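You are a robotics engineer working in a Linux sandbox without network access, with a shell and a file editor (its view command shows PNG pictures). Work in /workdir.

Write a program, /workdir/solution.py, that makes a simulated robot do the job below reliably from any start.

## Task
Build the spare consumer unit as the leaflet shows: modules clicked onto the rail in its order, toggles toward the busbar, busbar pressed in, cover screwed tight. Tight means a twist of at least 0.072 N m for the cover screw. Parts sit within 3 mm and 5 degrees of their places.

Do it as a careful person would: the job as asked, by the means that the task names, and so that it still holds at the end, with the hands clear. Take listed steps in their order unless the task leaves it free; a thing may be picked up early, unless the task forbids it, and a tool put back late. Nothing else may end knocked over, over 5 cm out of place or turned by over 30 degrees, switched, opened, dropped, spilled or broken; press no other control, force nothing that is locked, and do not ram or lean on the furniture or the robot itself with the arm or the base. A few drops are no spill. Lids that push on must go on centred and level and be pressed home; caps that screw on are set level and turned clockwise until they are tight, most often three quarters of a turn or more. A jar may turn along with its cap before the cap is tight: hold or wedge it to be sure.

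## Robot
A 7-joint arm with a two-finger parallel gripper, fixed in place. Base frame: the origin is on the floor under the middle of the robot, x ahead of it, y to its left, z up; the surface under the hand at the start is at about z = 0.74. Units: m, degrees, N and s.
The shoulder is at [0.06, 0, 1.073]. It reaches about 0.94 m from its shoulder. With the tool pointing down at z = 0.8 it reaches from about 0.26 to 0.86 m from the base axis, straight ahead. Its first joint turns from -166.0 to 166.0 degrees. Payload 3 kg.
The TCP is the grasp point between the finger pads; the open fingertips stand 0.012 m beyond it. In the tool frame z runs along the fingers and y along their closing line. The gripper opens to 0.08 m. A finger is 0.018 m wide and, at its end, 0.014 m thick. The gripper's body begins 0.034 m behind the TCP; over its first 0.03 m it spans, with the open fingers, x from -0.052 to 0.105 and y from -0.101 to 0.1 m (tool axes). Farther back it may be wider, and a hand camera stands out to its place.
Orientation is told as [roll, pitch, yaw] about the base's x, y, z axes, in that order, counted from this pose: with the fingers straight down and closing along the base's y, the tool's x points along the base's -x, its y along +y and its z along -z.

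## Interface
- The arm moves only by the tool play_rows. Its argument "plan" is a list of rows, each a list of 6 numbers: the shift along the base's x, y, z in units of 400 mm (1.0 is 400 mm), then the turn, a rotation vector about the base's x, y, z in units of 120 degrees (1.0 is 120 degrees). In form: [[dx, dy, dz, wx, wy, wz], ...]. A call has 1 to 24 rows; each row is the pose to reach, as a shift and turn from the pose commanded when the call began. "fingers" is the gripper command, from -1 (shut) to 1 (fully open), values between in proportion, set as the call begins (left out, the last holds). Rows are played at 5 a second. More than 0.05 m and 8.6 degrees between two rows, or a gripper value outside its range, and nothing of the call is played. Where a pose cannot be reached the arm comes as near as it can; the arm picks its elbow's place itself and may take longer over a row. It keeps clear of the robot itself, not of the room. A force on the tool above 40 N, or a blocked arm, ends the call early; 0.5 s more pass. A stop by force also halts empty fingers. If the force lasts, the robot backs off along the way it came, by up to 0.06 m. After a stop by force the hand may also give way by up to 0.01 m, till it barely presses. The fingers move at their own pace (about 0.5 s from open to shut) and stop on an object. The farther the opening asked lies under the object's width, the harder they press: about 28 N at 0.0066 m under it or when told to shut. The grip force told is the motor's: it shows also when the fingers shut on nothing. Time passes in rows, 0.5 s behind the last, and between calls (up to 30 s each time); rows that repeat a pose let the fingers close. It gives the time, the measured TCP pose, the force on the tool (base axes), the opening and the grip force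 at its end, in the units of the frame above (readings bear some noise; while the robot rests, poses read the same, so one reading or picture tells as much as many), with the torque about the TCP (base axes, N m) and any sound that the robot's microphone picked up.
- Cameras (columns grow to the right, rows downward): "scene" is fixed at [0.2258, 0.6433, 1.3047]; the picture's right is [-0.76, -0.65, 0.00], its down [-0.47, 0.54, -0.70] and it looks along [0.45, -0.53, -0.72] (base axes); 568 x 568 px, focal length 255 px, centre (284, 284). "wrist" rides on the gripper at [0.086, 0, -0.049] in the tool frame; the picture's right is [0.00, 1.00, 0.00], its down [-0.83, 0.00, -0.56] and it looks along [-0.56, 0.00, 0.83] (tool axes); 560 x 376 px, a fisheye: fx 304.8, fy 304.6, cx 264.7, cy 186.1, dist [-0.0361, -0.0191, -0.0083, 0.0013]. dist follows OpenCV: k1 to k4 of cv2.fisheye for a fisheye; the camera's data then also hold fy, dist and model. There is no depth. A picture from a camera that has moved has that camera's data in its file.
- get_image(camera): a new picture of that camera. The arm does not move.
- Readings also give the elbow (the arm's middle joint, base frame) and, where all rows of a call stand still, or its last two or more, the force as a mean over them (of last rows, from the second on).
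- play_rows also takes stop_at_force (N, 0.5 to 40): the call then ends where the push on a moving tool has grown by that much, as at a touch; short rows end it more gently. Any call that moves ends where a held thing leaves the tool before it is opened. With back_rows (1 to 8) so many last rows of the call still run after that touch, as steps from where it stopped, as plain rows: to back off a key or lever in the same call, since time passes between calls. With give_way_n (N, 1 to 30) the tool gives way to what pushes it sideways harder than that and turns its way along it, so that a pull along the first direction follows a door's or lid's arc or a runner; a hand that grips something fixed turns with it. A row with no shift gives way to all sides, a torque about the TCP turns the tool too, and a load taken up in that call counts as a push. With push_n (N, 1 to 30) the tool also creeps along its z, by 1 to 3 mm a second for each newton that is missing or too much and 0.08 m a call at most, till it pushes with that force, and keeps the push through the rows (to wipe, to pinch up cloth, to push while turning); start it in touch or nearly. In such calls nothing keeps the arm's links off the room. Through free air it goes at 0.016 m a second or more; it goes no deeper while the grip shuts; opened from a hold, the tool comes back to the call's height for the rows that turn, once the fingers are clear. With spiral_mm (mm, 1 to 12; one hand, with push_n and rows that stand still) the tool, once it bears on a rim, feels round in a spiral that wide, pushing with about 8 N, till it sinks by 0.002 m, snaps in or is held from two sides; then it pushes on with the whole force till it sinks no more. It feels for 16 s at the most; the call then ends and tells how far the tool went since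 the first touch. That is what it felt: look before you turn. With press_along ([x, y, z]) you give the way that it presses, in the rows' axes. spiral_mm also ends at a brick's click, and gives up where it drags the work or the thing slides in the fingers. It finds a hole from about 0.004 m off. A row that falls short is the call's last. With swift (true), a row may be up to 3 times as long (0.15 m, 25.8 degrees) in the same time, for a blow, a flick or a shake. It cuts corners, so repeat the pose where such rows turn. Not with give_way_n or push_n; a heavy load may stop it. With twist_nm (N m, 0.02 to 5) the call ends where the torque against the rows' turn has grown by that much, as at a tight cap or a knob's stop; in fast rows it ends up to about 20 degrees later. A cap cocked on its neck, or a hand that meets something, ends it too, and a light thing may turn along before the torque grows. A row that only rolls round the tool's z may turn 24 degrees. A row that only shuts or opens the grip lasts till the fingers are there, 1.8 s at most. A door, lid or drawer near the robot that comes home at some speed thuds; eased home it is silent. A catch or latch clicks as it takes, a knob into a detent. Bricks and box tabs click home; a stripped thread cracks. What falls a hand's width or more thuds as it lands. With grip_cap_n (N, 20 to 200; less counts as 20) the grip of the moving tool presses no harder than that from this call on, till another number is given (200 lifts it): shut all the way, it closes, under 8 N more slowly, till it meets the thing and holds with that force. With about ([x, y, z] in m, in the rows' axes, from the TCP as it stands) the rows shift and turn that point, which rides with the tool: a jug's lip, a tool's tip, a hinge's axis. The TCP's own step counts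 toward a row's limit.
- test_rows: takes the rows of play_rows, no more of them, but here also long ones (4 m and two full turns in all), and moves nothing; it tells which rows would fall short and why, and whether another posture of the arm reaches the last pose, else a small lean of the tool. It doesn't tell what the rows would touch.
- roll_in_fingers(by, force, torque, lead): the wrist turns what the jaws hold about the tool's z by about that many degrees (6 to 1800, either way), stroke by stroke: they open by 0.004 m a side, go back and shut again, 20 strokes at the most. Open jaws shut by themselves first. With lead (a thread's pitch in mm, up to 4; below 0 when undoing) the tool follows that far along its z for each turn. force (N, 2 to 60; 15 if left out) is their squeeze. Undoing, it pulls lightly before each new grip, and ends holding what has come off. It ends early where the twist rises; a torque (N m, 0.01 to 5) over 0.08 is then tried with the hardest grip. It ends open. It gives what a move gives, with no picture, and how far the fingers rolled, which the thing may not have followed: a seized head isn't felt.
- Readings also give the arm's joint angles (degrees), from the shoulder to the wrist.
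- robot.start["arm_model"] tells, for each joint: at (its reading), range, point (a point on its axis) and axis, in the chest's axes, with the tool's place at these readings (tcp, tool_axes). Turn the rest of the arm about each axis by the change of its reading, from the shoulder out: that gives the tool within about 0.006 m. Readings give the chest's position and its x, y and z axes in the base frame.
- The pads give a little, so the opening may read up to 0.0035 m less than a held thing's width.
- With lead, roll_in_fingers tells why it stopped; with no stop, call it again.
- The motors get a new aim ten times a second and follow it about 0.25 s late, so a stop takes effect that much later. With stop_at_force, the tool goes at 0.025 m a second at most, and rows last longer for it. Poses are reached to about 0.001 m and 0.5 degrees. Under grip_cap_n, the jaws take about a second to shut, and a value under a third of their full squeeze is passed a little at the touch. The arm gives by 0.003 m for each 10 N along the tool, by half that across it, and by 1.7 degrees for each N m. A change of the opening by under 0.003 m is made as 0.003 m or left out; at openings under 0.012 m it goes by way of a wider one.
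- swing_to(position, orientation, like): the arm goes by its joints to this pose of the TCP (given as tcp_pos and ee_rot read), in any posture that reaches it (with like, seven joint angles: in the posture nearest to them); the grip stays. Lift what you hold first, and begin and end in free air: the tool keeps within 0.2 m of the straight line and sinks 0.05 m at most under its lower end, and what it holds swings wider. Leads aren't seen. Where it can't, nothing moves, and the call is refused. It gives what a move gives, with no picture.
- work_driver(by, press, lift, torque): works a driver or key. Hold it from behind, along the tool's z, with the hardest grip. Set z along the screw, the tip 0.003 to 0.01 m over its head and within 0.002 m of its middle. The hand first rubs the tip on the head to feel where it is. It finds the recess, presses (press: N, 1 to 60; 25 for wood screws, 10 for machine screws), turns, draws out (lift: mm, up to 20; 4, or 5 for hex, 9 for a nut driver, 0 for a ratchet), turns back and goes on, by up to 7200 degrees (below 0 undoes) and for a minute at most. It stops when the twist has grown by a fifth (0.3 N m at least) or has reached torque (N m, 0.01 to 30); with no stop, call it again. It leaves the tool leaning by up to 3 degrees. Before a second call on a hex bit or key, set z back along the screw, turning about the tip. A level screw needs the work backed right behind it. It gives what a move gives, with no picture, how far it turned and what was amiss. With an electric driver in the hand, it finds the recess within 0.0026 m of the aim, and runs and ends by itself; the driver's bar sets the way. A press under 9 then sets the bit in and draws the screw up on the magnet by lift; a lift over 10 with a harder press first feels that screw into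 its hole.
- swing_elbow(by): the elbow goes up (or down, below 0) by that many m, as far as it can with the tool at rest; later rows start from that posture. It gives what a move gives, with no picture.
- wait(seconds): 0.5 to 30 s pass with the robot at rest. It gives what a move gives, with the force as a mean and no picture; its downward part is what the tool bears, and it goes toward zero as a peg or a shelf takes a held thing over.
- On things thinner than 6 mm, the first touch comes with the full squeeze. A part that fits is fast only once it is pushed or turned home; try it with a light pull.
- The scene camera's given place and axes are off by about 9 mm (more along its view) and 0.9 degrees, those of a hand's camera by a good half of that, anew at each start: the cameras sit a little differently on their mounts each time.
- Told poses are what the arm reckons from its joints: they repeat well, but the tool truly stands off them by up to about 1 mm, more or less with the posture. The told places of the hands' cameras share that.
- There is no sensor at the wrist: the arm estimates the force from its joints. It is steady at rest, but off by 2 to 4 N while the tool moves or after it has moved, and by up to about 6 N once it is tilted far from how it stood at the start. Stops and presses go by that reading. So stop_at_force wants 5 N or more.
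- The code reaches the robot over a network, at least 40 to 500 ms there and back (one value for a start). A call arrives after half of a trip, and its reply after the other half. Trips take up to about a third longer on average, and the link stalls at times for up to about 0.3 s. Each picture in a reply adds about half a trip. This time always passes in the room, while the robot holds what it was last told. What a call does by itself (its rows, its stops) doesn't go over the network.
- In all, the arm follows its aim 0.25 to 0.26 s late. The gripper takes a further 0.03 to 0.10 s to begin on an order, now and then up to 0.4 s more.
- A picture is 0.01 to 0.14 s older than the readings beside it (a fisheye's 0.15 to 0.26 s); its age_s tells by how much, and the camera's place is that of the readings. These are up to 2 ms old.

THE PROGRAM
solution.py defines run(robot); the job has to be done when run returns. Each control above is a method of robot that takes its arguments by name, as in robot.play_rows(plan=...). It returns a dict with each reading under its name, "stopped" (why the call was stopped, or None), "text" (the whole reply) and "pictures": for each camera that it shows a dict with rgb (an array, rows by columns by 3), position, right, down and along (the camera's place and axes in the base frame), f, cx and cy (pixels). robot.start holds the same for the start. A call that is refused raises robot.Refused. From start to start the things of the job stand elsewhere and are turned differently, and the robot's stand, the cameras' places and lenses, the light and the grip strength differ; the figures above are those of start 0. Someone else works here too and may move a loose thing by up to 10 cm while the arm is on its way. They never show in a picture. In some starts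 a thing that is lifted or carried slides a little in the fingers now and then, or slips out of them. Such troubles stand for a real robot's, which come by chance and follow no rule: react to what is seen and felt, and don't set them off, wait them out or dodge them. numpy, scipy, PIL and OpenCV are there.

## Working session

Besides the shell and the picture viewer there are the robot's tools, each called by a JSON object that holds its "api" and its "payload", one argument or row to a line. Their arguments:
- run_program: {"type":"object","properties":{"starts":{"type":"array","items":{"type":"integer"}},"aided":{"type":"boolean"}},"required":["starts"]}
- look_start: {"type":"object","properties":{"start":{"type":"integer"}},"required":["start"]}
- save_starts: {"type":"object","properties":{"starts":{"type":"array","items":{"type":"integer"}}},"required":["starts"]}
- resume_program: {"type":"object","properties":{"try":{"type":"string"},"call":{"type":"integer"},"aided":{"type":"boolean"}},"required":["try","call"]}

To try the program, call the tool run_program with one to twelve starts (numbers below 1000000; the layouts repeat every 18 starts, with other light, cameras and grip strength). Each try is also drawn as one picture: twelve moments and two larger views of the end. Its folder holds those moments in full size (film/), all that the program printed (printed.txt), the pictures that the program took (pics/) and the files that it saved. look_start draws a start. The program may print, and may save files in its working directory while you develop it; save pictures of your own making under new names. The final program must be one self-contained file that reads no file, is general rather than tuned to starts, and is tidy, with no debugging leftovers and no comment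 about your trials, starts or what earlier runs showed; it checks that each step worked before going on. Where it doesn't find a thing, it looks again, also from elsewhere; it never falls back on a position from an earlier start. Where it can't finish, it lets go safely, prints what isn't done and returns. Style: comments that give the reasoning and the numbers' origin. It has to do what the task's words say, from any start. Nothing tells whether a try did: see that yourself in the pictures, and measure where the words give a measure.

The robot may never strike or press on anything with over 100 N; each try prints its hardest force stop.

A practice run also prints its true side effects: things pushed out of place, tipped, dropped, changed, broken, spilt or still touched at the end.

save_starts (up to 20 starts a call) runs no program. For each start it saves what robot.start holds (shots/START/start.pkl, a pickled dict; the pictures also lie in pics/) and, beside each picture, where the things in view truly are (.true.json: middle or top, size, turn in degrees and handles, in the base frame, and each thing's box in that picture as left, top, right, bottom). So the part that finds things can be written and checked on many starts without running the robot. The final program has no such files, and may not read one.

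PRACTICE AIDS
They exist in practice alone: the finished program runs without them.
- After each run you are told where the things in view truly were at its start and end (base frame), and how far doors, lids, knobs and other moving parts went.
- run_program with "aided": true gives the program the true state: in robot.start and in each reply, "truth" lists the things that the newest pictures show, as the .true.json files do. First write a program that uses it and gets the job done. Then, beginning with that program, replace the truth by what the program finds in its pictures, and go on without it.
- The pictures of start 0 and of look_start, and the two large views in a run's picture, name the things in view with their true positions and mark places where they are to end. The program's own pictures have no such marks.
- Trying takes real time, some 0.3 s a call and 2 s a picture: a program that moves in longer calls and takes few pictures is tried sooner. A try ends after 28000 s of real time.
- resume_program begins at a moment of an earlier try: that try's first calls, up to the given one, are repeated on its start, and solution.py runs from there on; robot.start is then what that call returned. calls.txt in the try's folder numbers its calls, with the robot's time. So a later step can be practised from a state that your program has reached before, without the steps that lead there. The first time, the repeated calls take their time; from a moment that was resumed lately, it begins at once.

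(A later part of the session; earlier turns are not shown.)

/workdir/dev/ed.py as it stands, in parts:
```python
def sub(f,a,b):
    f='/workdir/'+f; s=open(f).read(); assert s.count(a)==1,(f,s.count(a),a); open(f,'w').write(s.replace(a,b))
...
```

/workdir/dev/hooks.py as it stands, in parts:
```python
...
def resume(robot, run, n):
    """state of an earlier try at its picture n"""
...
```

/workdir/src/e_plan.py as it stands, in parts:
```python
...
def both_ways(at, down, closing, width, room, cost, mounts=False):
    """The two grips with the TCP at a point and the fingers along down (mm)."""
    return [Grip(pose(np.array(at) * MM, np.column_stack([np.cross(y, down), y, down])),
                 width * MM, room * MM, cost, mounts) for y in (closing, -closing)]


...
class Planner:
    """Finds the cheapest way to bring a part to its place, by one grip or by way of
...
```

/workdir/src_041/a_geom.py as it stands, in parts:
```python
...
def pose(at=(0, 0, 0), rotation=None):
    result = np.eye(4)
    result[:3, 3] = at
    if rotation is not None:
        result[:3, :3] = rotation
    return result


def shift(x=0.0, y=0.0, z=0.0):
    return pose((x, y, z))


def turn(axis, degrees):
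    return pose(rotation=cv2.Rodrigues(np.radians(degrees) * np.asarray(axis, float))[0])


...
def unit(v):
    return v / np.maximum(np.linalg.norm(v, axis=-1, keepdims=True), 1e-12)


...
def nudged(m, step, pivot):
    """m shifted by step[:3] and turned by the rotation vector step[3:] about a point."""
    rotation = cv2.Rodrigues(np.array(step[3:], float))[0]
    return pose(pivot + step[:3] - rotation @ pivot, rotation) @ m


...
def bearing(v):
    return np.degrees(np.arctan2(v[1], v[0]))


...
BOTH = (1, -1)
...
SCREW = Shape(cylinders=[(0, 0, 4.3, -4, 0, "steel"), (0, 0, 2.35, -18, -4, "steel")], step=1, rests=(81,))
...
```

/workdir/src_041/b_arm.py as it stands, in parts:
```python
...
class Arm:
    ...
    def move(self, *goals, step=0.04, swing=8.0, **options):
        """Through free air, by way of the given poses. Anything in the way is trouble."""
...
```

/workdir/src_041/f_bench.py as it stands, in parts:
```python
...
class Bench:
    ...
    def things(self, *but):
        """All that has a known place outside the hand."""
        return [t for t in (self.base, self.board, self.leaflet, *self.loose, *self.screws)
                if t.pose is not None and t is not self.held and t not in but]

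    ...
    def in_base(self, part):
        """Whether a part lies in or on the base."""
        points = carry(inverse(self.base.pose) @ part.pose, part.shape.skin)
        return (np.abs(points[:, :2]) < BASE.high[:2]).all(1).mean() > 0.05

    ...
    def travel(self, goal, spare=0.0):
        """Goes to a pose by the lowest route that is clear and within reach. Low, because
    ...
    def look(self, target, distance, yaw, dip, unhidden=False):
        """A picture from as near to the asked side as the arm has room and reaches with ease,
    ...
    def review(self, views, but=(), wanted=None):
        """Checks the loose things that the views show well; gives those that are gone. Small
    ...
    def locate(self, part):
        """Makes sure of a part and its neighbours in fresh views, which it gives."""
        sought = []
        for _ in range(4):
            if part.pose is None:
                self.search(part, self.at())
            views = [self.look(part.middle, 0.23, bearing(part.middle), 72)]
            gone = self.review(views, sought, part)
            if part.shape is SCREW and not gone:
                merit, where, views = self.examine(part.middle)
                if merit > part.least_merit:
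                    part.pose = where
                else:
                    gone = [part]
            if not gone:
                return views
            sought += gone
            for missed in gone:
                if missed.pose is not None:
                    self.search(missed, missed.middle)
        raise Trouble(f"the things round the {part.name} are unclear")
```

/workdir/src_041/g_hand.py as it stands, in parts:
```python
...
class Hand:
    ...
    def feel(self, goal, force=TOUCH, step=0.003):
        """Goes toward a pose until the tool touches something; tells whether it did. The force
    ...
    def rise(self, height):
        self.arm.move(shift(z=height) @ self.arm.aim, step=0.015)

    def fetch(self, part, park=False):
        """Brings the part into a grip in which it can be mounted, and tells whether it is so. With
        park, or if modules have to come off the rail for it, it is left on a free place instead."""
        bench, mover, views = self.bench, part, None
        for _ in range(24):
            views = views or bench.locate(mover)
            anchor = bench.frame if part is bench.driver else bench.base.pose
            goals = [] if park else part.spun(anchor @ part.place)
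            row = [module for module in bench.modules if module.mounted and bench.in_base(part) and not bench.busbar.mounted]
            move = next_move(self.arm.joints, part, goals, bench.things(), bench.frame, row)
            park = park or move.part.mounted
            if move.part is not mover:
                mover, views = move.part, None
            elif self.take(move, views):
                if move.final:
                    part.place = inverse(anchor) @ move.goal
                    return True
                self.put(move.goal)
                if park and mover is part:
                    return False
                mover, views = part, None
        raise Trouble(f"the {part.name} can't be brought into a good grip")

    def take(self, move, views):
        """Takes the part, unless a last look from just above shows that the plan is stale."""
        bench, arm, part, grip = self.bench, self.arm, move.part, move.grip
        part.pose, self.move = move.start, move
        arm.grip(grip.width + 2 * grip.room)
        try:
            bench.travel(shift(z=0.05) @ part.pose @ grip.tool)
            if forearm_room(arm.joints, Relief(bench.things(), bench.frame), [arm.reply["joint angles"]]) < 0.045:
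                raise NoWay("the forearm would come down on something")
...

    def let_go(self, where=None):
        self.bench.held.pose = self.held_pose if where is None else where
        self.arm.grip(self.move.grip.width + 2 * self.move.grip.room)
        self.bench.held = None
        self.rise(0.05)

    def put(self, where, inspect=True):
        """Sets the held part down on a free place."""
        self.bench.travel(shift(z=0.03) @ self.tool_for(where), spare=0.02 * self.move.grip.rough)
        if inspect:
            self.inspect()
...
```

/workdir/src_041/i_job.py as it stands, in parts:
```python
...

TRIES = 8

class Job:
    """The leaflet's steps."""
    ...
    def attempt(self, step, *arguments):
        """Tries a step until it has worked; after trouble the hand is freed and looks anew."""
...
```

View /workdir/pics/a.png

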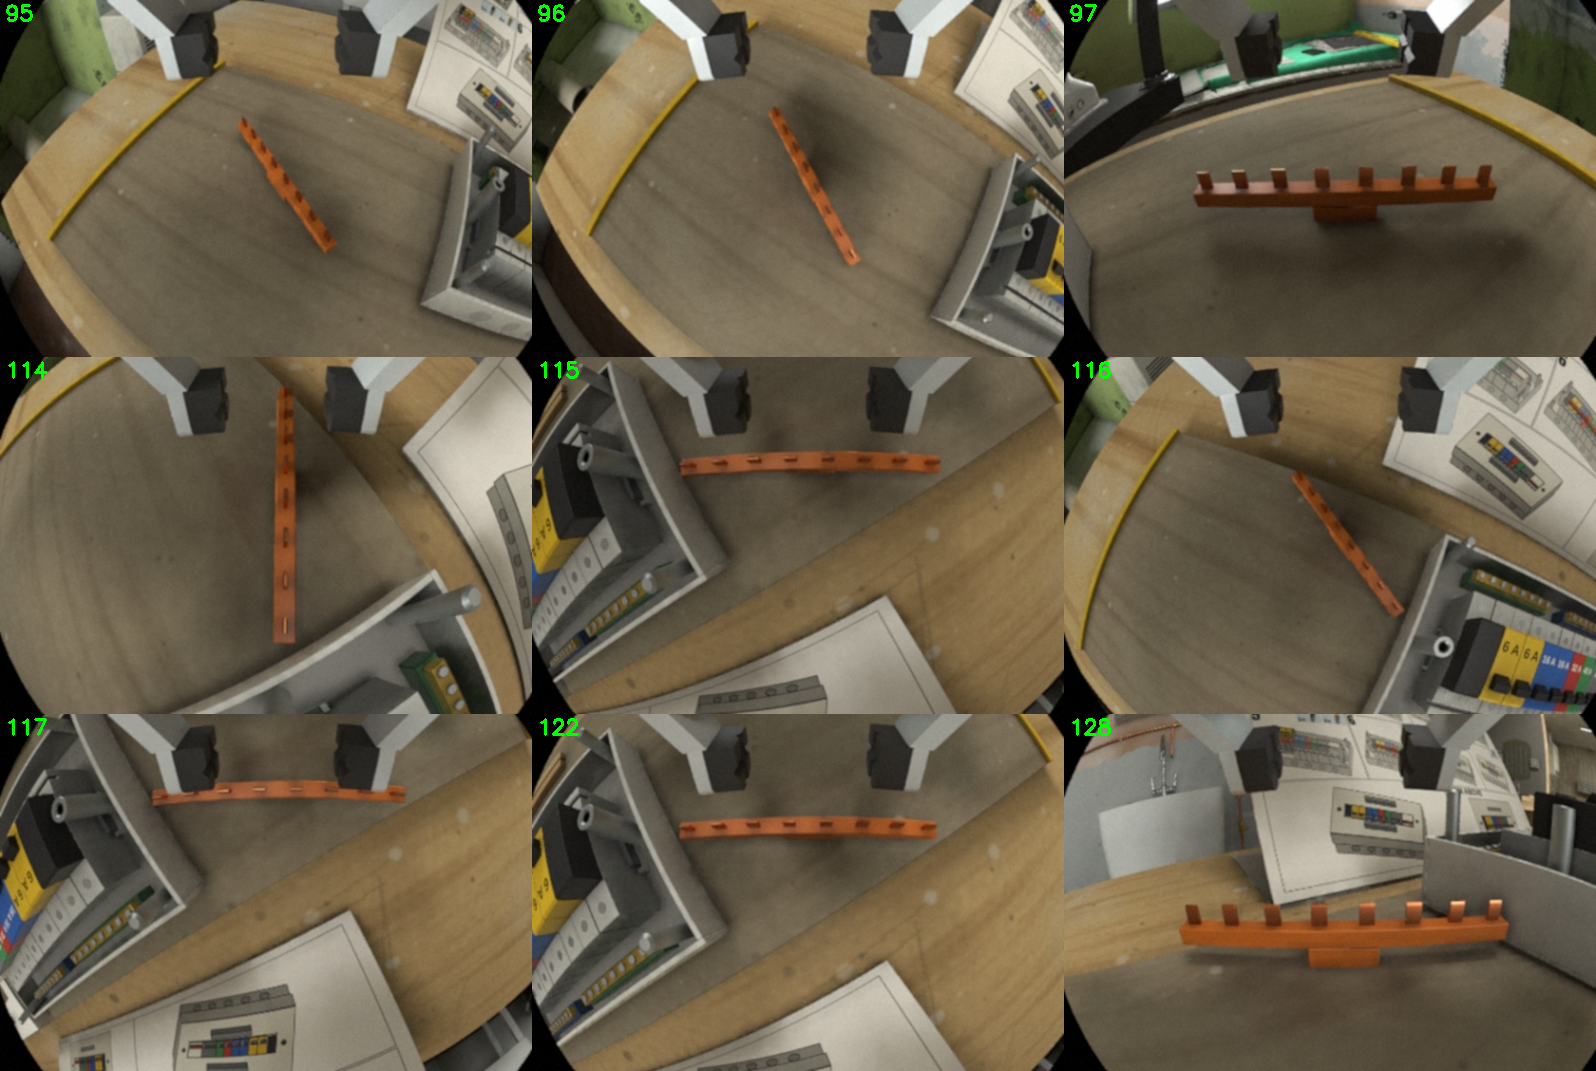

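```bash
cd /workdir; sed -n '1,/^def find_specks/p' src/d_find.py; W=200 ./lg 044_start92 640 675 "sighting|align|test|posture" | tail -8
```

```text
# ---------------------------------------------------------------------------- finding things

def blobs(mask, smallest):
    count, labels, stats, _ = cv2.connectedComponentsWithStats(np.uint8(mask))
    return [np.argwhere(labels == k)[:, ::-1] for k in range(1, count) if stats[k, 4] >= smallest]


def find_base(view):
    """The unit's base in one picture, or None. Its green and its blue terminal strip lie
    108 mm apart, which makes a guess of each such pair; the edges then decide."""
    board_top = 0.74 - BENCH  # the task gives the bench's height roughly
    spots = {paint: [view.on_level(b, board_top + 0.014).mean(0) for b in blobs(view.paints[paint] > 127, 25)]
             for paint in ("green", "blue")}
    best, best_share = None, 0.45
    for green, blue in itertools.product(spots["green"], spots["blue"]):
        if abs(np.linalg.norm(green - blue) - 0.108) > 0.025:
            continue
        for skew in (0, -5, 5):
            base = Thing("base", BASE, pose((*(green + blue)[:2] / 2, board_top))
                         @ turn(Z, bearing(green - blue) - 90 + skew) @ shift(x=-0.056))
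            slide(base, [view], (), grid(0.021, 0.0015))
            share = fit([base], [view], reaches=(5, 4, 3, 2, 1.5), give=LEVEL)
            if share > best_share and view.sees(carry(base.pose, BASE.edges)).mean() > 0.6:
                best, best_share = base, share
    return best


def colour_match(thing, views, others):
    """How well the pictures show the thing's paints. Each paint counts alike, so that a
    small toggle of the wrong colour spoils the match."""
    found = {}
    for view in views:
        points, paints = view.faces(thing, others)
        for paint in set(paints) & set(view.paints):
            pixels = view.project(points[paints == paint])
            found.setdefault(paint, []).extend(view.paint(paint, pixels))
    means = [np.mean(values) for values in found.values()]
    return float(np.exp(np.log(np.add(means, 0.01)).mean())) if means else 0.0


def best_views(thing, views, others, count):
    """The views that show the most of the thing, from nearest."""
    def worth(view):
        seen = view.sees(carry(thing.pose, thing.shape.skin[::5]), others).mean()
        return seen ** 2 / np.linalg.norm(view.pose[:3, 3] - thing.middle) ** 2
    return sorted(views, key=worth, reverse=True)[:count]


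def lowered(shape, rotation):
    """The shape, turned so, as it rests on level ground with its middle over the origin."""
    x, y, _ = carry(rotation, shape.middle)
    return shift(-x, -y, -carry(rotation, shape.edges)[:, 2].min()) @ rotation


def ground_under(point, frame):
    """The height of the board or of the bench at a point, in the board frame."""
    local = carry(inverse(frame), point)
    return np.where((local[..., :2] > BOARD.low[:2]).all(-1) & (local[..., :2] < BOARD.high[:2]).all(-1), 0.0, BENCH)


def level_cells(area, cell):
    return np.stack(np.meshgrid(np.arange(*area[:2], cell), np.arange(*area[2:], cell), [0.0], indexing="ij"), -1)[:, :, 0]


class Plan:
    """The pictures thrown onto level planes over a part of the board frame. On the plane
    of a thing's top face all of them agree about its paint; elsewhere they smear."""

    def __init__(self, views, frame, area, cell, hiders=()):
        self.views, self.frame, self.cell, self.hiders = views, frame, cell, hiders
        self.cells = level_cells(area, cell)
        self.cells[..., 2] = ground_under(carry(frame, self.cells), frame)
        self.sights = {}

    def level(self, paint, height):
        if height not in self.sights:
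            points = carry(self.frame, self.cells.reshape(-1, 3) + height * Z)
            self.sights[height] = []
            for view in self.views:
                steepness = unit(view.pose[:3, 3] - points)[:, 2]
                seen = np.flatnonzero(view.sees(points, self.hiders))
                self.sights[height].append((view, np.int32(seen), np.float32(view.project(points[seen])),
                                            np.float16(steepness[seen] ** 4)))
        total, weights = np.zeros((2, self.cells[..., 0].size), np.float32)
        for view, seen, pixels, weight in self.sights[height]:
            total[seen] += weight * view.paint(paint, pixels)
            weights[seen] += weight
        return (total / (weights + 0.05)).reshape(self.cells.shape[:2])

    def guesses(self, shape, rest, taken, count):
        """The likeliest poses for a shape that rests so: where its top faces are filled
        with their paints and the rim around them is not."""
        spots = grid(shape.radius + 3 * self.cell, self.cell)
        size = int(np.sqrt(len(spots)))
        eye = Z * 20.0  # far enough for the rays to be parallel
        rays = unit(spots - eye)
        depth = shape.depth(carry(inverse(rest), eye), rays @ rest[:3, :3])
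        tops = eye + rays * (np.minimum(depth, 21)[:, None] + 0.05 * MM)
        paints = shape.paint_at(carry(inverse(rest), tops))
        heights = np.round(tops[:, 2] / (4 * self.cell)) * 4 * self.cell
        layers = []
        for paint, height in sorted(set(zip(paints, heights))):
            face = np.float32((paints == paint) & (heights == height)).reshape(size, size)
            if paint in self.views[0].paints and face.sum() > 3:
                rim = cv2.dilate(face, np.ones((5, 5))) * (paints != paint).reshape(size, size)
                layers.append(((face / face.sum() - 0.7 * rim / max(rim.sum(), 1)), np.sqrt(face.sum()),
                               self.level(paint, height)))
        yaws = np.arange(0, 360, 10)
        merit = np.zeros((len(yaws), *self.cells.shape[:2]), np.float32)
        for k, yaw in enumerate(yaws):
            spin = cv2.getRotationMatrix2D((size // 2, size // 2), float(yaw), 1)
            for kernel, weight, level in layers:
                merit[k] += weight * cv2.filter2D(level, -1, cv2.warpAffine(kernel, spin, (size, size)),
                                                  borderType=cv2.BORDER_CONSTANT)
        merit /= sum(weight for _, weight, _ in layers)
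        merit[:, taken] = -1
        found = []
        for _ in range(count):
            k, i, j = np.unravel_index(merit.argmax(), merit.shape)
            found.append((merit[k, i, j], self.frame @ pose(self.cells[i, j]) @ turn(Z, yaws[k]) @ rest))
            near = np.linalg.norm(self.cells - self.cells[i, j], axis=2) < 0.6 * shape.radius
            merit[(np.abs(wrap(yaws - yaws[k])) <= 40)[:, None, None] & near] = -1
        return found


def soak(thing, views, others):
    """Moves a thing until its faces lie within the patches of their paints. That is
    coarser than fitting edges, but draws it in from much further off."""
    probes = np.diag([0.0005] * 3 + [0.01] * 3)
    for _ in range(2):
        parts = []
        for view in views:
            points, paints = view.faces(thing, others)
            parts += [(view, view.distances(paint), carry(inverse(thing.pose), points[paints == paint][::3]))
                      for paint in set(paints) & set(view.paints)]
        if not parts:
            return

        def misses(step):
            where = nudged(thing.pose, step, thing.middle)
            return np.concatenate([v.sample(far, v.project(carry(where, p))) for v, far, p in parts])

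        for _ in range(6):
            miss = misses(np.zeros(6))
            slope = np.stack([misses(p) - misses(-p) for p in probes], 1) / 2
            weighted = slope.T / (1 + miss / 3)
            step = np.linalg.solve(weighted @ slope + 0.05 * np.eye(6), -weighted @ miss)
            thing.pose = nudged(thing.pose, 1.5 * probes @ step, thing.middle)


def measure(thing, views, others, frame):
    """Fits a thing that is about in place. It is taken to lie flat on the ground unless
    another pose fits clearly better. Gives a merit: 0.3 to 0.8 for a true fit."""
    views = best_views(thing, views, others, 5)
    reaches = (6, 4, 3, 2, 1.5)
    if thing.shape.round:
        thing.pose = unrolled(thing.pose)
    local = inverse(frame) @ thing.pose
    spot = pose((*carry(local, thing.shape.middle)[:2], ground_under(thing.middle, frame)))

    def weigh(trial, give):
        share = fit([trial], views, others, reaches, give)
        points = carry(trial.pose, trial.shape.skin)
        sunk = carry(inverse(frame), points)[:, 2] - ground_under(points, frame) < -3 * MM
        return share * colour_match(trial, views, others) * (sunk.mean() < 0.02)

    merit = weigh(thing, FREE if len(views) > 1 else RESTING)  # one view doesn't tell the distance
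    grounded = carry(local, thing.shape.edges)[:, 2].min() < 0.02  # else it lies on other things
    for rotation in thing.shape.rests:
        spin = local[:3, :3] @ rotation[:3, :3].T
        if grounded and spin[2, 2] > 0.94:
            flat = thing.placed(frame @ spot @ turn(Z, bearing(spin[:, 0])) @ lowered(thing.shape, rotation))
            flat_merit = weigh(flat, RESTING)
            points = carry(flat.pose, flat.shape.skin)
            nothing_to_lean_on = np.ptp(ground_under(points, frame)) == 0 and all(
                o.distance(points[points[:, 2] > points[:, 2].min() + 2 * MM]).min() > 1.5 * MM
                for o in others if np.linalg.norm(o.middle - flat.middle) < o.shape.radius + flat.shape.radius)
            if flat_merit > (0.6 if nothing_to_lean_on else 0.9) * merit and not overlap(flat, raised(others)):
                thing.pose, merit = flat.pose, flat_merit
    return merit


def overlap(thing, others):
    """Whether a thing would reach more than about 3 mm into any of the others."""
    def enters(a, b):
        core = a.shape.skin[::3] - 2 * MM * a.shape.normals[::3]
        return b.distance(carry(a.pose, core)).min() < -1.5 * MM

    return any(np.linalg.norm(o.middle - thing.middle) < o.shape.radius + thing.shape.radius
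               and (enters(thing, o) or enters(o, thing)) for o in others)


def raised(things):
    return [thing for thing in things if thing.shape is not BOARD]


def rolled_fits(thing, views, others, frame):
    """(merit, pose) of fits that begin with the thing rolled about its length, as it may lean."""
    length = thing.pose[:3, np.argmax(thing.shape.high - thing.shape.low)]
    for roll in np.radians(range(0, 360, 45)):
        trial = thing.placed(nudged(thing.pose, np.r_[0, 0, 0, roll * length], thing.middle))
        soak(trial, best_views(trial, views, others, 5), others)
        yield measure(trial, views, others, frame) * (not overlap(trial, others)), trial.pose


def find(thing, plan, others):
    """The best fit of a thing among a plan's guesses: (merit, pose)."""
    taken = Relief(others, plan.frame).under(plan.cells) > 20 * MM
    guesses = [g for rotation in thing.shape.rests
               for g in plan.guesses(thing.shape, lowered(thing.shape, rotation), taken, 8)]
    guesses = [thing.placed(where) for _, where in sorted(guesses, key=lambda g: -g[0])]
    guesses = list(itertools.islice((g for g in guesses if not overlap(g, raised(others))), 6))
    fits = [(0.0, None)]
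    for guess in guesses:
        trial = guess.placed(guess.pose)
        slide(trial, best_views(trial, plan.views, others, 4), others, grid(0.008, 0.001))
        fits.append((measure(trial, plan.views, others, plan.frame) * (not overlap(trial, others)), trial.pose))
    if max(merit for merit, _ in fits) < 0.4:
        fits += [found for guess in guesses[:3] for found in rolled_fits(guess, plan.views, others, plan.frame)]
    return max(fits, key=lambda f: f[0])


class Block:
    """The pictures thrown into a block of cells round a spot on the ground, for a shape that
    may lie any way up on other things, within two of its radii of that spot."""

    SIDE, LEVELS, SPARE = 85, 13, 8  # cells across; levels for the shape's middle, and below and above them

    def __init__(self, shape, views, others, spot):
        self.shape, self.size = shape, shape.radius / 15 * np.array([1, 1, 2])  # heights are the least distinct
        cells = np.indices((self.SIDE, self.SIDE, self.LEVELS + 2 * self.SPARE)).reshape(3, -1, order="F").T
        points = spot + (cells - (self.SIDE // 2, self.SIDE // 2, self.SPARE + 1)) * self.size
        self.middles = points[self.SPARE * self.SIDE ** 2:-self.SPARE * self.SIDE ** 2]
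        self.paints = {paint: np.zeros(len(points), np.float32) for paint in sorted(views[0].paints) if paint in shape.paints}
        # For each cell a matrix M; t M t tells how well an edge of direction t shows there.
        self.lines = np.zeros((3, 3, len(points)), np.float32)
        for view in views:
            pixels, share = view.project(points), view.sees(points, others) / len(views)
            u, v = unit(np.stack([view.project(points + MM * e) - pixels for e in np.eye(3)], 2)).transpose(1, 2, 0)
            edges = cv2.GaussianBlur(view.fresh_edges(others), (0, 0), 0.9 * self.size[0] / MM)
            cos, sin = view.sample(edges, pixels).T * share
            self.lines += cos * (v * v[:, None] - u * u[:, None]) - 2 * sin * u * v[:, None]
            for paint, field in self.paints.items():
                field += view.paint(paint, pixels) * share

    def guess(self, rotation):
        """(merit, pose) where the shape, turned so, gathers the most of edges and of its paints."""
        shape, count = self.shape, len(self.middles)
        eye = shape.middle + 4 * shape.radius * rotation[2]

        def gather(field, marks, most):
            marks = marks[::1 + len(marks) // most]
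            marks = marks[shape.depth(eye, unit(marks - eye)) > np.linalg.norm(marks - eye, axis=1) - 0.4 * MM]
            cells = np.round((marks - shape.middle) @ rotation.T / self.size) + (0, 0, self.SPARE)
            starts = np.int32(cells @ (1, self.SIDE, self.SIDE ** 2))
            return sum((field[start:start + count] for start in starts), np.zeros(count, np.float32)), len(starts)

        edges, tangents = shape.outline(eye)
        totals, counts = zip(*(gather(np.float32(np.outer(t, t).ravel()) @ self.lines.reshape(9, -1), edges[along],
                                      1 + int(150 * along.mean())) for t, along in zip(rotation.T, np.abs(tangents.T) > 0.7)))
        merit = 0.03 + sum(totals) / sum(counts)
        for paint, field in self.paints.items():
            total, marks = gather(field, shape.skin[shape.skin_paints == paint], 29)
            merit *= ((total + 0.3) / (marks + 1)) ** (1 / len(self.paints))
        return merit.max(), pose(self.middles[merit.argmax()], rotation) @ pose(-shape.middle)


def find_tumbled(thing, views, others, frame, spot):
    """The best fit, however it lies, of a thing that has fallen near a spot: (merit, pose)."""
    block, fits = Block(thing.shape, views, others, spot), []
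    rotations = Rotation.from_quat(np.random.default_rng(0).normal(size=(3000, 4)))  # some 15 degrees apart
    for _, where in sorted(map(block.guess, rotations.as_matrix()), key=lambda guess: -guess[0])[:50]:
        trial = thing.placed(where)
        fit([trial], views, others, thing.shape.radius * np.array([200, 160, 130, 100]))
        fits.append((measure(trial, views, others, frame) * (not overlap(trial, others)), trial.pose))
    return max(fits, key=lambda f: f[0])


def find_leaflet(views, others, frame):
    """The leaflet leans back on its stand behind the board; the hand has to keep off it."""
    best = (0.0, None)
    views = best_views(Thing("leaflet", LEAFLET, frame @ shift(x=0.15) @ LEAFLET.rests[0]), views, others, 4)
    shifts = grid(1, 1 / 15, 0.04 * frame[:3, 0], 0.045 * frame[:3, 1])
    for yaw, y in itertools.product(range(-8, 9, 4), (-0.09, 0, 0.09)):
        leaflet = Thing("leaflet", LEAFLET, frame @ shift(0.145, y, BENCH) @ turn(Z, yaw) @ LEAFLET.rests[0])
        slide(leaflet, views, others, shifts)
        share = fit([leaflet], views, others, (10, 6, 4, 2, 1.5), RESTING)
        best = max(best, (share * colour_match(leaflet, views, others), leaflet.pose), key=lambda f: f[0])
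    return best


def find_specks(views, things, ground, area):
[642s v88]   measure busbar 2 0.59 (-202.8,276.1,2.0) up[0.63, -0.01, -0.77] yaw179.4
[645s v88]   feel False (-202.0,303.4,11.9) y90 p-0 F [0.4 0.7 1.4]
[648s v88]   lowered (-202.7,276.0,1.2) up[0.65, -0.01, -0.76] yaw179.8 (-202.2,303.3,12.0) y90 p0
[651s v88] take True w 0.008
[657s v89] inspect [-0.  0. -0.] [0. 0. 0.]
[663s v89]   feel True (-39.8,277.6,25.5) up[0.95, 0.26, -0.19] yaw-119.8 F [ 0.4 -0.9  1.3]
[674s v90]   measure busbar 1 0.08 (-29.4,270.7,23.1) up[0.95, 0.26, -0.19] yaw-118.4
[674s v90] gone ['busbar']
```

```bash
cd /workdir; export OMP_NUM_THREADS=1; PYTHONPATH=dev python3 - <<'E'
from ed import *
sub('src/g_hand.py','''    def let_go(self, where=None):
        self.bench.held.pose = self.held_pose if where is None else where
        self.arm.grip(self.move.grip.width + 2 * self.move.grip.room)
        self.bench.held = None
        self.rise(0.05)
''','''    def let_go(self, where=None):
        bench, arm, part, grip = self.bench, self.arm, self.bench.held, self.move.grip
        part.pose = self.held_pose if where is None else where
        arm.grip(grip.width + 2 * grip.room)
        bench.held, closing = None, arm.pose[:3, 1]
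        if part is bench.busbar and grip.rough and abs(closing[2]) > 0.2:
            # It can stand on its tab, and the lower finger would lift it back there as it rises.
            self.feel(pose(0.005 * Z - 0.055 * closing[2] * closing * (1, 1, 0)) @ arm.aim, step=0.005)
        self.rise(0.05)
''')
sub('src/f_bench.py','''            gone = self.review(views, sought, part)
''','''            for yaw in (-70, 70) if part.failures and part.shape is not SCREW else ():
                with contextlib.suppress(NoWay):  # from above alone it may have been seen wrongly
                    views.append(self.look(part.middle, 0.2, bearing(part.middle) + yaw, 52))
            gone = self.review(views, sought, part)
''')
sub('src/i_job.py','TRIES = 8','TRIES = 12')
E
grep -n "get_image" runs/044_start92/calls.txt | sed -n '87,88p;116,117p'; cat > dev/t15.py <<'E'


def run(robot):
    arm, b, hand = resume(robot, '044_start92', 116)
    job = Job(hand); arm.heard['snap'] = 9
    b.busbar.failures.append(np.eye(4))
    job.attempt(job.mount_next)
    print('mounted', b.busbar.mounted)
E
./build.sh dev/hooks.py dev/t15.py
```

```text
484:484 635.9 s get_image
488:488 642.2 s get_image
643:643 895.4 s get_image
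647:647 903.3 s get_image
```

{"api": "resume_program", "payload": {
  "try": "044_start92",
  "call": 643
}}

```text
start 92: the program ran to its end; ended at 1329 s after 301 calls; force stops 0; side effects: none; picture: runs/045_start92/film.png
truly, at the start (base frame, m): front cover middle [0.563, 0.297, 0.778], turned -45.0 degrees; main switch middle [0.179, 0.688, 0.79], turned -45.0 degrees; safety switch middle [0.13, 0.737, 0.79], turned -45.0 degrees; forty amp breaker middle [0.062, 0.621, 0.79], turned -45.0 degrees; thirty-two amp breaker middle [0.229, 0.638, 0.79], turned -45.0 degrees; sixteen amp breaker middle [-0.001, 0.684, 0.79], turned -45.0 degrees; sixteen amp breaker middle [0.133, 0.55, 0.79], turned -45.0 degrees; six amp breaker middle [0.098, 0.585, 0.79], turned -45.0 degrees; six amp breaker middle [0.087, 0.78, 0.79], turned -45.0 degrees; blank module middle [0.031, 0.653, 0.786], turned -45.0 degrees; busbar middle [0.014, 0.546, 0.753], turned -45.0 degrees; cover screw middle [0.448, 0.164, 0.755], turned -158.0 degrees; consumer unit board middle [0.317, 0.458, 0.754], turned -45.0 degrees; consumer unit base middle [0.352, 0.493, 0.787], turned -45.0 degrees; consumer unit leaflet middle [0.528, 0.643, 0.873], turned -47.0 degrees; cross screwdriver middle [0.479, 0.204, 0.767], turned -45.0 degrees
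truly, at the end (base frame, m): front cover middle [0.563, 0.297, 0.778], turned -45.0 degrees; main switch middle [0.409, 0.437, 0.797], turned -45.0 degrees; safety switch middle [0.384, 0.462, 0.797], turned -46.0 degrees; forty amp breaker middle [0.365, 0.481, 0.797], turned -45.0 degrees; thirty-two amp breaker middle [0.352, 0.494, 0.797], turned -45.0 degrees; sixteen amp breaker middle [0.327, 0.52, 0.797], turned -45.0 degrees; sixteen amp breaker middle [0.339, 0.507, 0.796], turned -45.0 degrees; six amp breaker middle [0.314, 0.532, 0.797], turned -45.0 degrees; six amp breaker middle [0.301, 0.545, 0.797], turned -46.0 degrees; blank module middle [0.288, 0.558, 0.793], turned -45.0 degrees; busbar middle [0.321, 0.476, 0.807], turned 135.0 degrees; consumer unit base middle [0.352, 0.494, 0.787], turned -45.0 degrees; consumer unit board middle [0.317, 0.458, 0.754], turned -45.0 degrees; consumer unit leaflet middle [0.528, 0.643, 0.873], turned -47.0 degrees; cross screwdriver middle [0.479, 0.204, 0.767], turned -45.0 degrees
truly, parts that move: bench leaf turns from 0 (shut) to 90 (open) degrees: -0 at the start, -0 to -0 on the way, -0 at the end
mounted True
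```

```bash
cd /workdir; W=215 ./lg 045_start92 0 1330 "sighting|align|test|posture|inspect|lowered" | grep -v "^\S* \S* \(mount_next\|take\) TROUBLE" | head -70
```

```text
[907s v3]   measure busbar 3 0.37 (51.8,195.4,13.0) up[-0.02, -0.0, 1.0] yaw-31.4
[907s v3] move busbar (51.8,195.4,13.0) up[-0.02, -0.0, 1.0] yaw-31.4 (50.1,192.8,19.2) y60 p15 -> (-80.0,310.0,28.7) up[-0.4, 0.23, 0.89] yaw148.9 (-79.3,314.9,33.5) y-120 p-0 w26 cost 4.9 
[920s v4]   feel False (49.9,192.3,18.9) y60 p15 F [-0.2 -1.2  0.8]
[925s v4] take True w 0.0083
[939s v5]   feel True (-77.5,304.4,9.1) up[-0.39, 0.23, 0.89] yaw148.7 F [0.9 0.2 0.4]
[942s v5]   feel False (-96.0,323.4,30.2) y-120 p-0 F [ 1.3 -0.3 -0.4]
[963s v8]   measure busbar 3 0.12 (-80.4,306.8,21.5) up[-0.49, 0.21, 0.85] yaw149.8
[963s v8] gone ['busbar']
[981s v13] find busbar 0.59 (-79.7,304.9,13.6) up[0.02, -0.01, -1.0] yaw144.6
[998s v16] move busbar (-79.7,304.9,13.6) up[0.02, -0.01, -1.0] yaw144.6 (-80.4,303.5,15.7) y60 p-0 -> (-150.0,150.0,27.6) up[0.36, -0.3, -0.89] yaw-161.9 (-148.7,149.6,29.9) y114 p15 w26 cost 4.5 
[1012s v17]   feel False (-79.6,303.5,16.0) y60 p-0 F [0.9 0.6 0.3]
[1017s v17] take True w 0.0083
[1026s v18]   feel True (-146.6,155.6,34.6) up[0.36, -0.29, -0.89] yaw-161.5 F [ 1.3 -1.2  1.6]
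[1029s v18]   feel False (-131.4,157.5,30.1) y114 p14 F [ 0.5 -2.2 -0.7]
[1046s v21]   measure screwdriver 3 0.6 (-114.9,-296.4,8.0) up[-0.0, 1.0, 0.1] yaw-179.4
[1046s v21]   measure busbar 3 0.04 (-151.4,152.2,23.1) up[0.22, -0.31, -0.93] yaw-157.5
[1046s v21] gone ['busbar']
[1064s v26] find busbar 0.61 (-152.8,144.9,13.1) up[-0.05, -0.0, -1.0] yaw-144.9
[1082s v29] move busbar (-152.8,144.9,13.1) up[-0.05, -0.0, -1.0] yaw-144.9 (-151.8,143.7,15.2) y120 p0 -> (-80.0,300.0,22.7) up[-0.42, 0.22, -0.88] yaw-151.4 (-79.5,298.0,24.3) y114 p-15 w14 cost 4.5 
[1093s v30]   feel False (-151.2,143.6,14.7) y120 p-0 F [0.9 0.1 1.3]
[1098s v30] take True w 0.0083
[1107s v31]   feel True (-82.5,295.3,34.1) up[-0.42, 0.22, -0.88] yaw-151.1 F [1.1 0.  0.9]
[1109s v31]   feel False (-96.4,290.6,28.7) y114 p-15 F [0.8 2.1 1.1]
[1125s v34]   measure busbar 3 0.01 (-78.2,301.6,17.5) up[-0.38, 0.25, -0.89] yaw-149.8
[1125s v34] gone ['busbar']
[1143s v39] find busbar 0.71 (-92.8,296.1,4.2) up[-1.0, -0.0, 0.0] yaw123.3
[1157s v42] move busbar (-92.8,296.1,4.2) up[-1.0, -0.0, 0.0] yaw123.3 (-78.8,305.3,14.6) y-147 p-12 -> (-203.4,350.0,-0.6) up[-0.47, -0.0, 0.88] yaw-0.0 (-204.8,350.0,19.1) y-180 p50 w28 cost 4.8 
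[1169s v43]   feel False (-78.3,305.6,19.5) y-147 p-12 F [ 2.2 -0.1  1.7]
[1172s v43]   feel True (-78.8,306.1,13.4) y-147 p-12 F [ 1.5 -0.8  1.6]
[1180s v43] freed
[1200s v46]   measure busbar 3 0.0 (-91.9,295.0,4.2) up[-1.0, 0.0, -0.0] yaw122.8
[1200s v46] gone ['busbar']
[1218s v51] find busbar 0.59 (-15.0,272.1,4.2) up[-1.0, -0.0, 0.0] yaw120.0
[1232s v54] move busbar (-15.0,272.1,4.2) up[-1.0, -0.0, 0.0] yaw120.0 (-0.4,280.4,14.6) y-150 p-12 -> (-203.4,350.0,-0.6) up[-0.47, -0.0, 0.88] yaw-0.0 (-204.8,350.0,19.1) y-180 p50 w28 cost 5.0 
[1244s v55]   feel False (-0.1,280.4,19.1) y-150 p-12 F [1.6 0.  0.8]
[1248s v55]   feel True (-0.1,280.4,13.4) y-150 p-12 F [ 0.5 -0.4  1. ]
[1254s v56] take True w 0.0269
[1263s v57]   feel True (-209.2,350.4,-12.2) up[-0.47, 0.0, 0.88] yaw-0.0 F [0.9 1.3 0.5]
[1280s v60]   measure busbar 3 0.44 (-203.3,349.9,-1.3) up[-0.4, -0.01, 0.92] yaw-0.2
[1280s v60] move busbar (-203.3,349.9,-1.3) up[-0.4, -0.01, 0.92] yaw-0.2 (-205.8,350.0,17.6) y-0 p-1 -> (-35.5,9.8,54.7) yaw-0.1 (-45.4,9.8,71.0) y-0 p-25 w28 cost 0.3 FINAL
[1287s v61] take False w 0.0397
[1287s v61] move busbar (-204.7,350.6,-1.4) up[-0.63, -0.0, 0.78] yaw-0.3 (-202.1,350.7,17.4) y-0 p14 -> (-35.5,9.8,54.7) yaw-0.1 (-45.4,9.8,71.0) y-0 p-25 w28 cost 0.3 FINAL
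[1293s v62]   feel False (-202.6,350.8,17.4) y-0 p15 F [1.4 0.1 1.4]
[1299s v63] take True w 0.0272
[1306s v64]   feel False (-33.6,11.0,55.0) yaw-0.1 F [0.3 0.7 0.1]
[1312s v64]   feel True (-34.9,9.7,43.8) yaw0.1 F [ 0.5 -2.7  1. ]
[1322s v64]   feel True (-33.5,10.2,81.1) y0 p0 F [1.2 0.2 0.5]
[1322s v64]   touch 1.2
[1327s v64]     ! heard: snap F [ 0.4 -1.2 21.4] w 0.0 q 
[1328s v64]   press True (-34.9,10.7,79.8) y0 p-0 F [1.7 0.9 0.7]
[1329s v64] DONE mount_busbar busbar catches 10
```

```bash
cd /workdir; export OMP_NUM_THREADS=1; PYTHONPATH=dev python3 - <<'E'
from ed import *
sub('src/g_hand.py','''        bench, arm, part, grip = self.bench, self.arm, self.bench.held, self.move.grip
        part.pose = self.held_pose if where is None else where
        arm.grip(grip.width + 2 * grip.room)
        bench.held, closing = None, arm.pose[:3, 1]
        if part is bench.busbar and grip.rough and abs(closing[2]) > 0.2:
            # It can stand on its tab, and the lower finger would lift it back there as it rises.
            self.feel(pose(0.005 * Z - 0.055 * closing[2] * closing * (1, 1, 0)) @ arm.aim, step=0.005)
        self.rise(0.05)
''','''        self.bench.held.pose = self.held_pose if where is None else where
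        self.arm.grip(self.move.grip.width + 2 * self.move.grip.room)
        self.bench.held = None
        self.rise(0.05)
''')
sub('src/g_hand.py','''            views = views or bench.locate(mover)
''','''            views = views or bench.locate(mover)
            if mover is bench.busbar and self.topple(mover):
                views = bench.locate(mover)
''')
sub('src/g_hand.py','''    def take(self, move, views):''','''    def topple(self, busbar):
        """A busbar may stand on its tab, from where no grip lays it flat. It is then pushed over
        with the shut fingers, their ends 10 mm over the ground; tells whether it was."""
        bench, arm = self.bench, self.arm
        if abs(busbar.pose[2, 2]) < 0.97 or bench.in_base(busbar):
            return False
        level = pose(busbar.middle) @ turn(Z, bearing(busbar.pose[:3, 0]))
        starts, ends = ([grip for side in BOTH for grip in both_ways((side * x, 0, 10), -Z, Y, 0, 0, 0)] for x in (19, -2))
        planner = Planner(arm.joints, busbar, bench.things(busbar), bench.frame)
        costs = planner.costs([level], starts)[0] + planner.costs([level], ends)[0]
        if not np.isfinite(costs.min()):
            return False
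        start, end = (level @ grips[costs.argmin()].tool for grips in (starts, ends))
        arm.grip(0)
        bench.travel(shift(z=0.04) @ start)
        if not self.feel(start, step=0.005):
            self.feel(end, step=0.005)
            way = unit((end - start)[:3, 3])  # over the tab's edge, its middle goes 17 mm on and 9 mm down
            busbar.pose = nudged(busbar.pose, np.r_[0.017 * way - 0.009 * Z, np.pi / 2 * np.cross(Z, way)], busbar.middle)
        self.rise(0.04)
        return True

    def take(self, move, views):''')
E
sed -i 's/^wrapf(Job, .mount_next., lambda \*a: None)/&\nwrapf(Hand, "topple", lambda r, h, b: r and log("toppled", tell(b.pose, BUSBAR)))/' dev/hooks.py; ./build.sh dev/hooks.py dev/t15.py
```

```text
(no output)
```

{"api": "resume_program", "payload": {
  "try": "044_start92",
  "call": 643
}}

```text
start 92: the program ran to its end; ended at 1129 s after 166 calls; force stops 0; side effects: none; picture: runs/046_start92/film.png
truly, at the start (base frame, m): front cover middle [0.563, 0.297, 0.778], turned -45.0 degrees; main switch middle [0.179, 0.688, 0.79], turned -45.0 degrees; safety switch middle [0.13, 0.737, 0.79], turned -45.0 degrees; forty amp breaker middle [0.062, 0.621, 0.79], turned -45.0 degrees; thirty-two amp breaker middle [0.229, 0.638, 0.79], turned -45.0 degrees; sixteen amp breaker middle [-0.001, 0.684, 0.79], turned -45.0 degrees; sixteen amp breaker middle [0.133, 0.55, 0.79], turned -45.0 degrees; six amp breaker middle [0.098, 0.585, 0.79], turned -45.0 degrees; six amp breaker middle [0.087, 0.78, 0.79], turned -45.0 degrees; blank module middle [0.031, 0.653, 0.786], turned -45.0 degrees; busbar middle [0.014, 0.546, 0.753], turned -45.0 degrees; cover screw middle [0.448, 0.164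, 0.755], turned -158.0 degrees; consumer unit board middle [0.317, 0.458, 0.754], turned -45.0 degrees; consumer unit base middle [0.352, 0.493, 0.787], turned -45.0 degrees; consumer unit leaflet middle [0.528, 0.643, 0.873], turned -47.0 degrees; cross screwdriver middle [0.479, 0.204, 0.767], turned -45.0 degrees
truly, at the end (base frame, m): front cover middle [0.563, 0.297, 0.778], turned -45.0 degrees; main switch middle [0.409, 0.437, 0.797], turned -45.0 degrees; safety switch middle [0.384, 0.462, 0.797], turned -46.0 degrees; forty amp breaker middle [0.365, 0.481, 0.797], turned -45.0 degrees; thirty-two amp breaker middle [0.352, 0.494, 0.797], turned -45.0 degrees; sixteen amp breaker middle [0.327, 0.519, 0.797], turned -45.0 degrees; sixteen amp breaker middle [0.339, 0.507, 0.796], turned -45.0 degrees; six amp breaker middle [0.314, 0.532, 0.797], turned -45.0 degrees; six amp breaker middle [0.301, 0.545, 0.797], turned -46.0 degrees; blank module middle [0.288, 0.558, 0.793], turned -45.0 degrees; busbar middle [0.321, 0.476, 0.807], turned -45.0 degrees; consumer unit base middle [0.352, 0.494, 0.787], turned -45.0 degrees; consumer unit board middle [0.317, 0.458, 0.754], turned -45.0 degrees; consumer unit leaflet middle [0.528, 0.643, 0.873], turned -47.0 degrees; cross screwdriver middle [0.479, 0.204, 0.767], turned -45.0 degrees
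truly, parts that move: bench leaf turns from 0 (shut) to 90 (open) degrees: -0 at the start, -0 to -0 on the way, -0 at the end
mounted True
```

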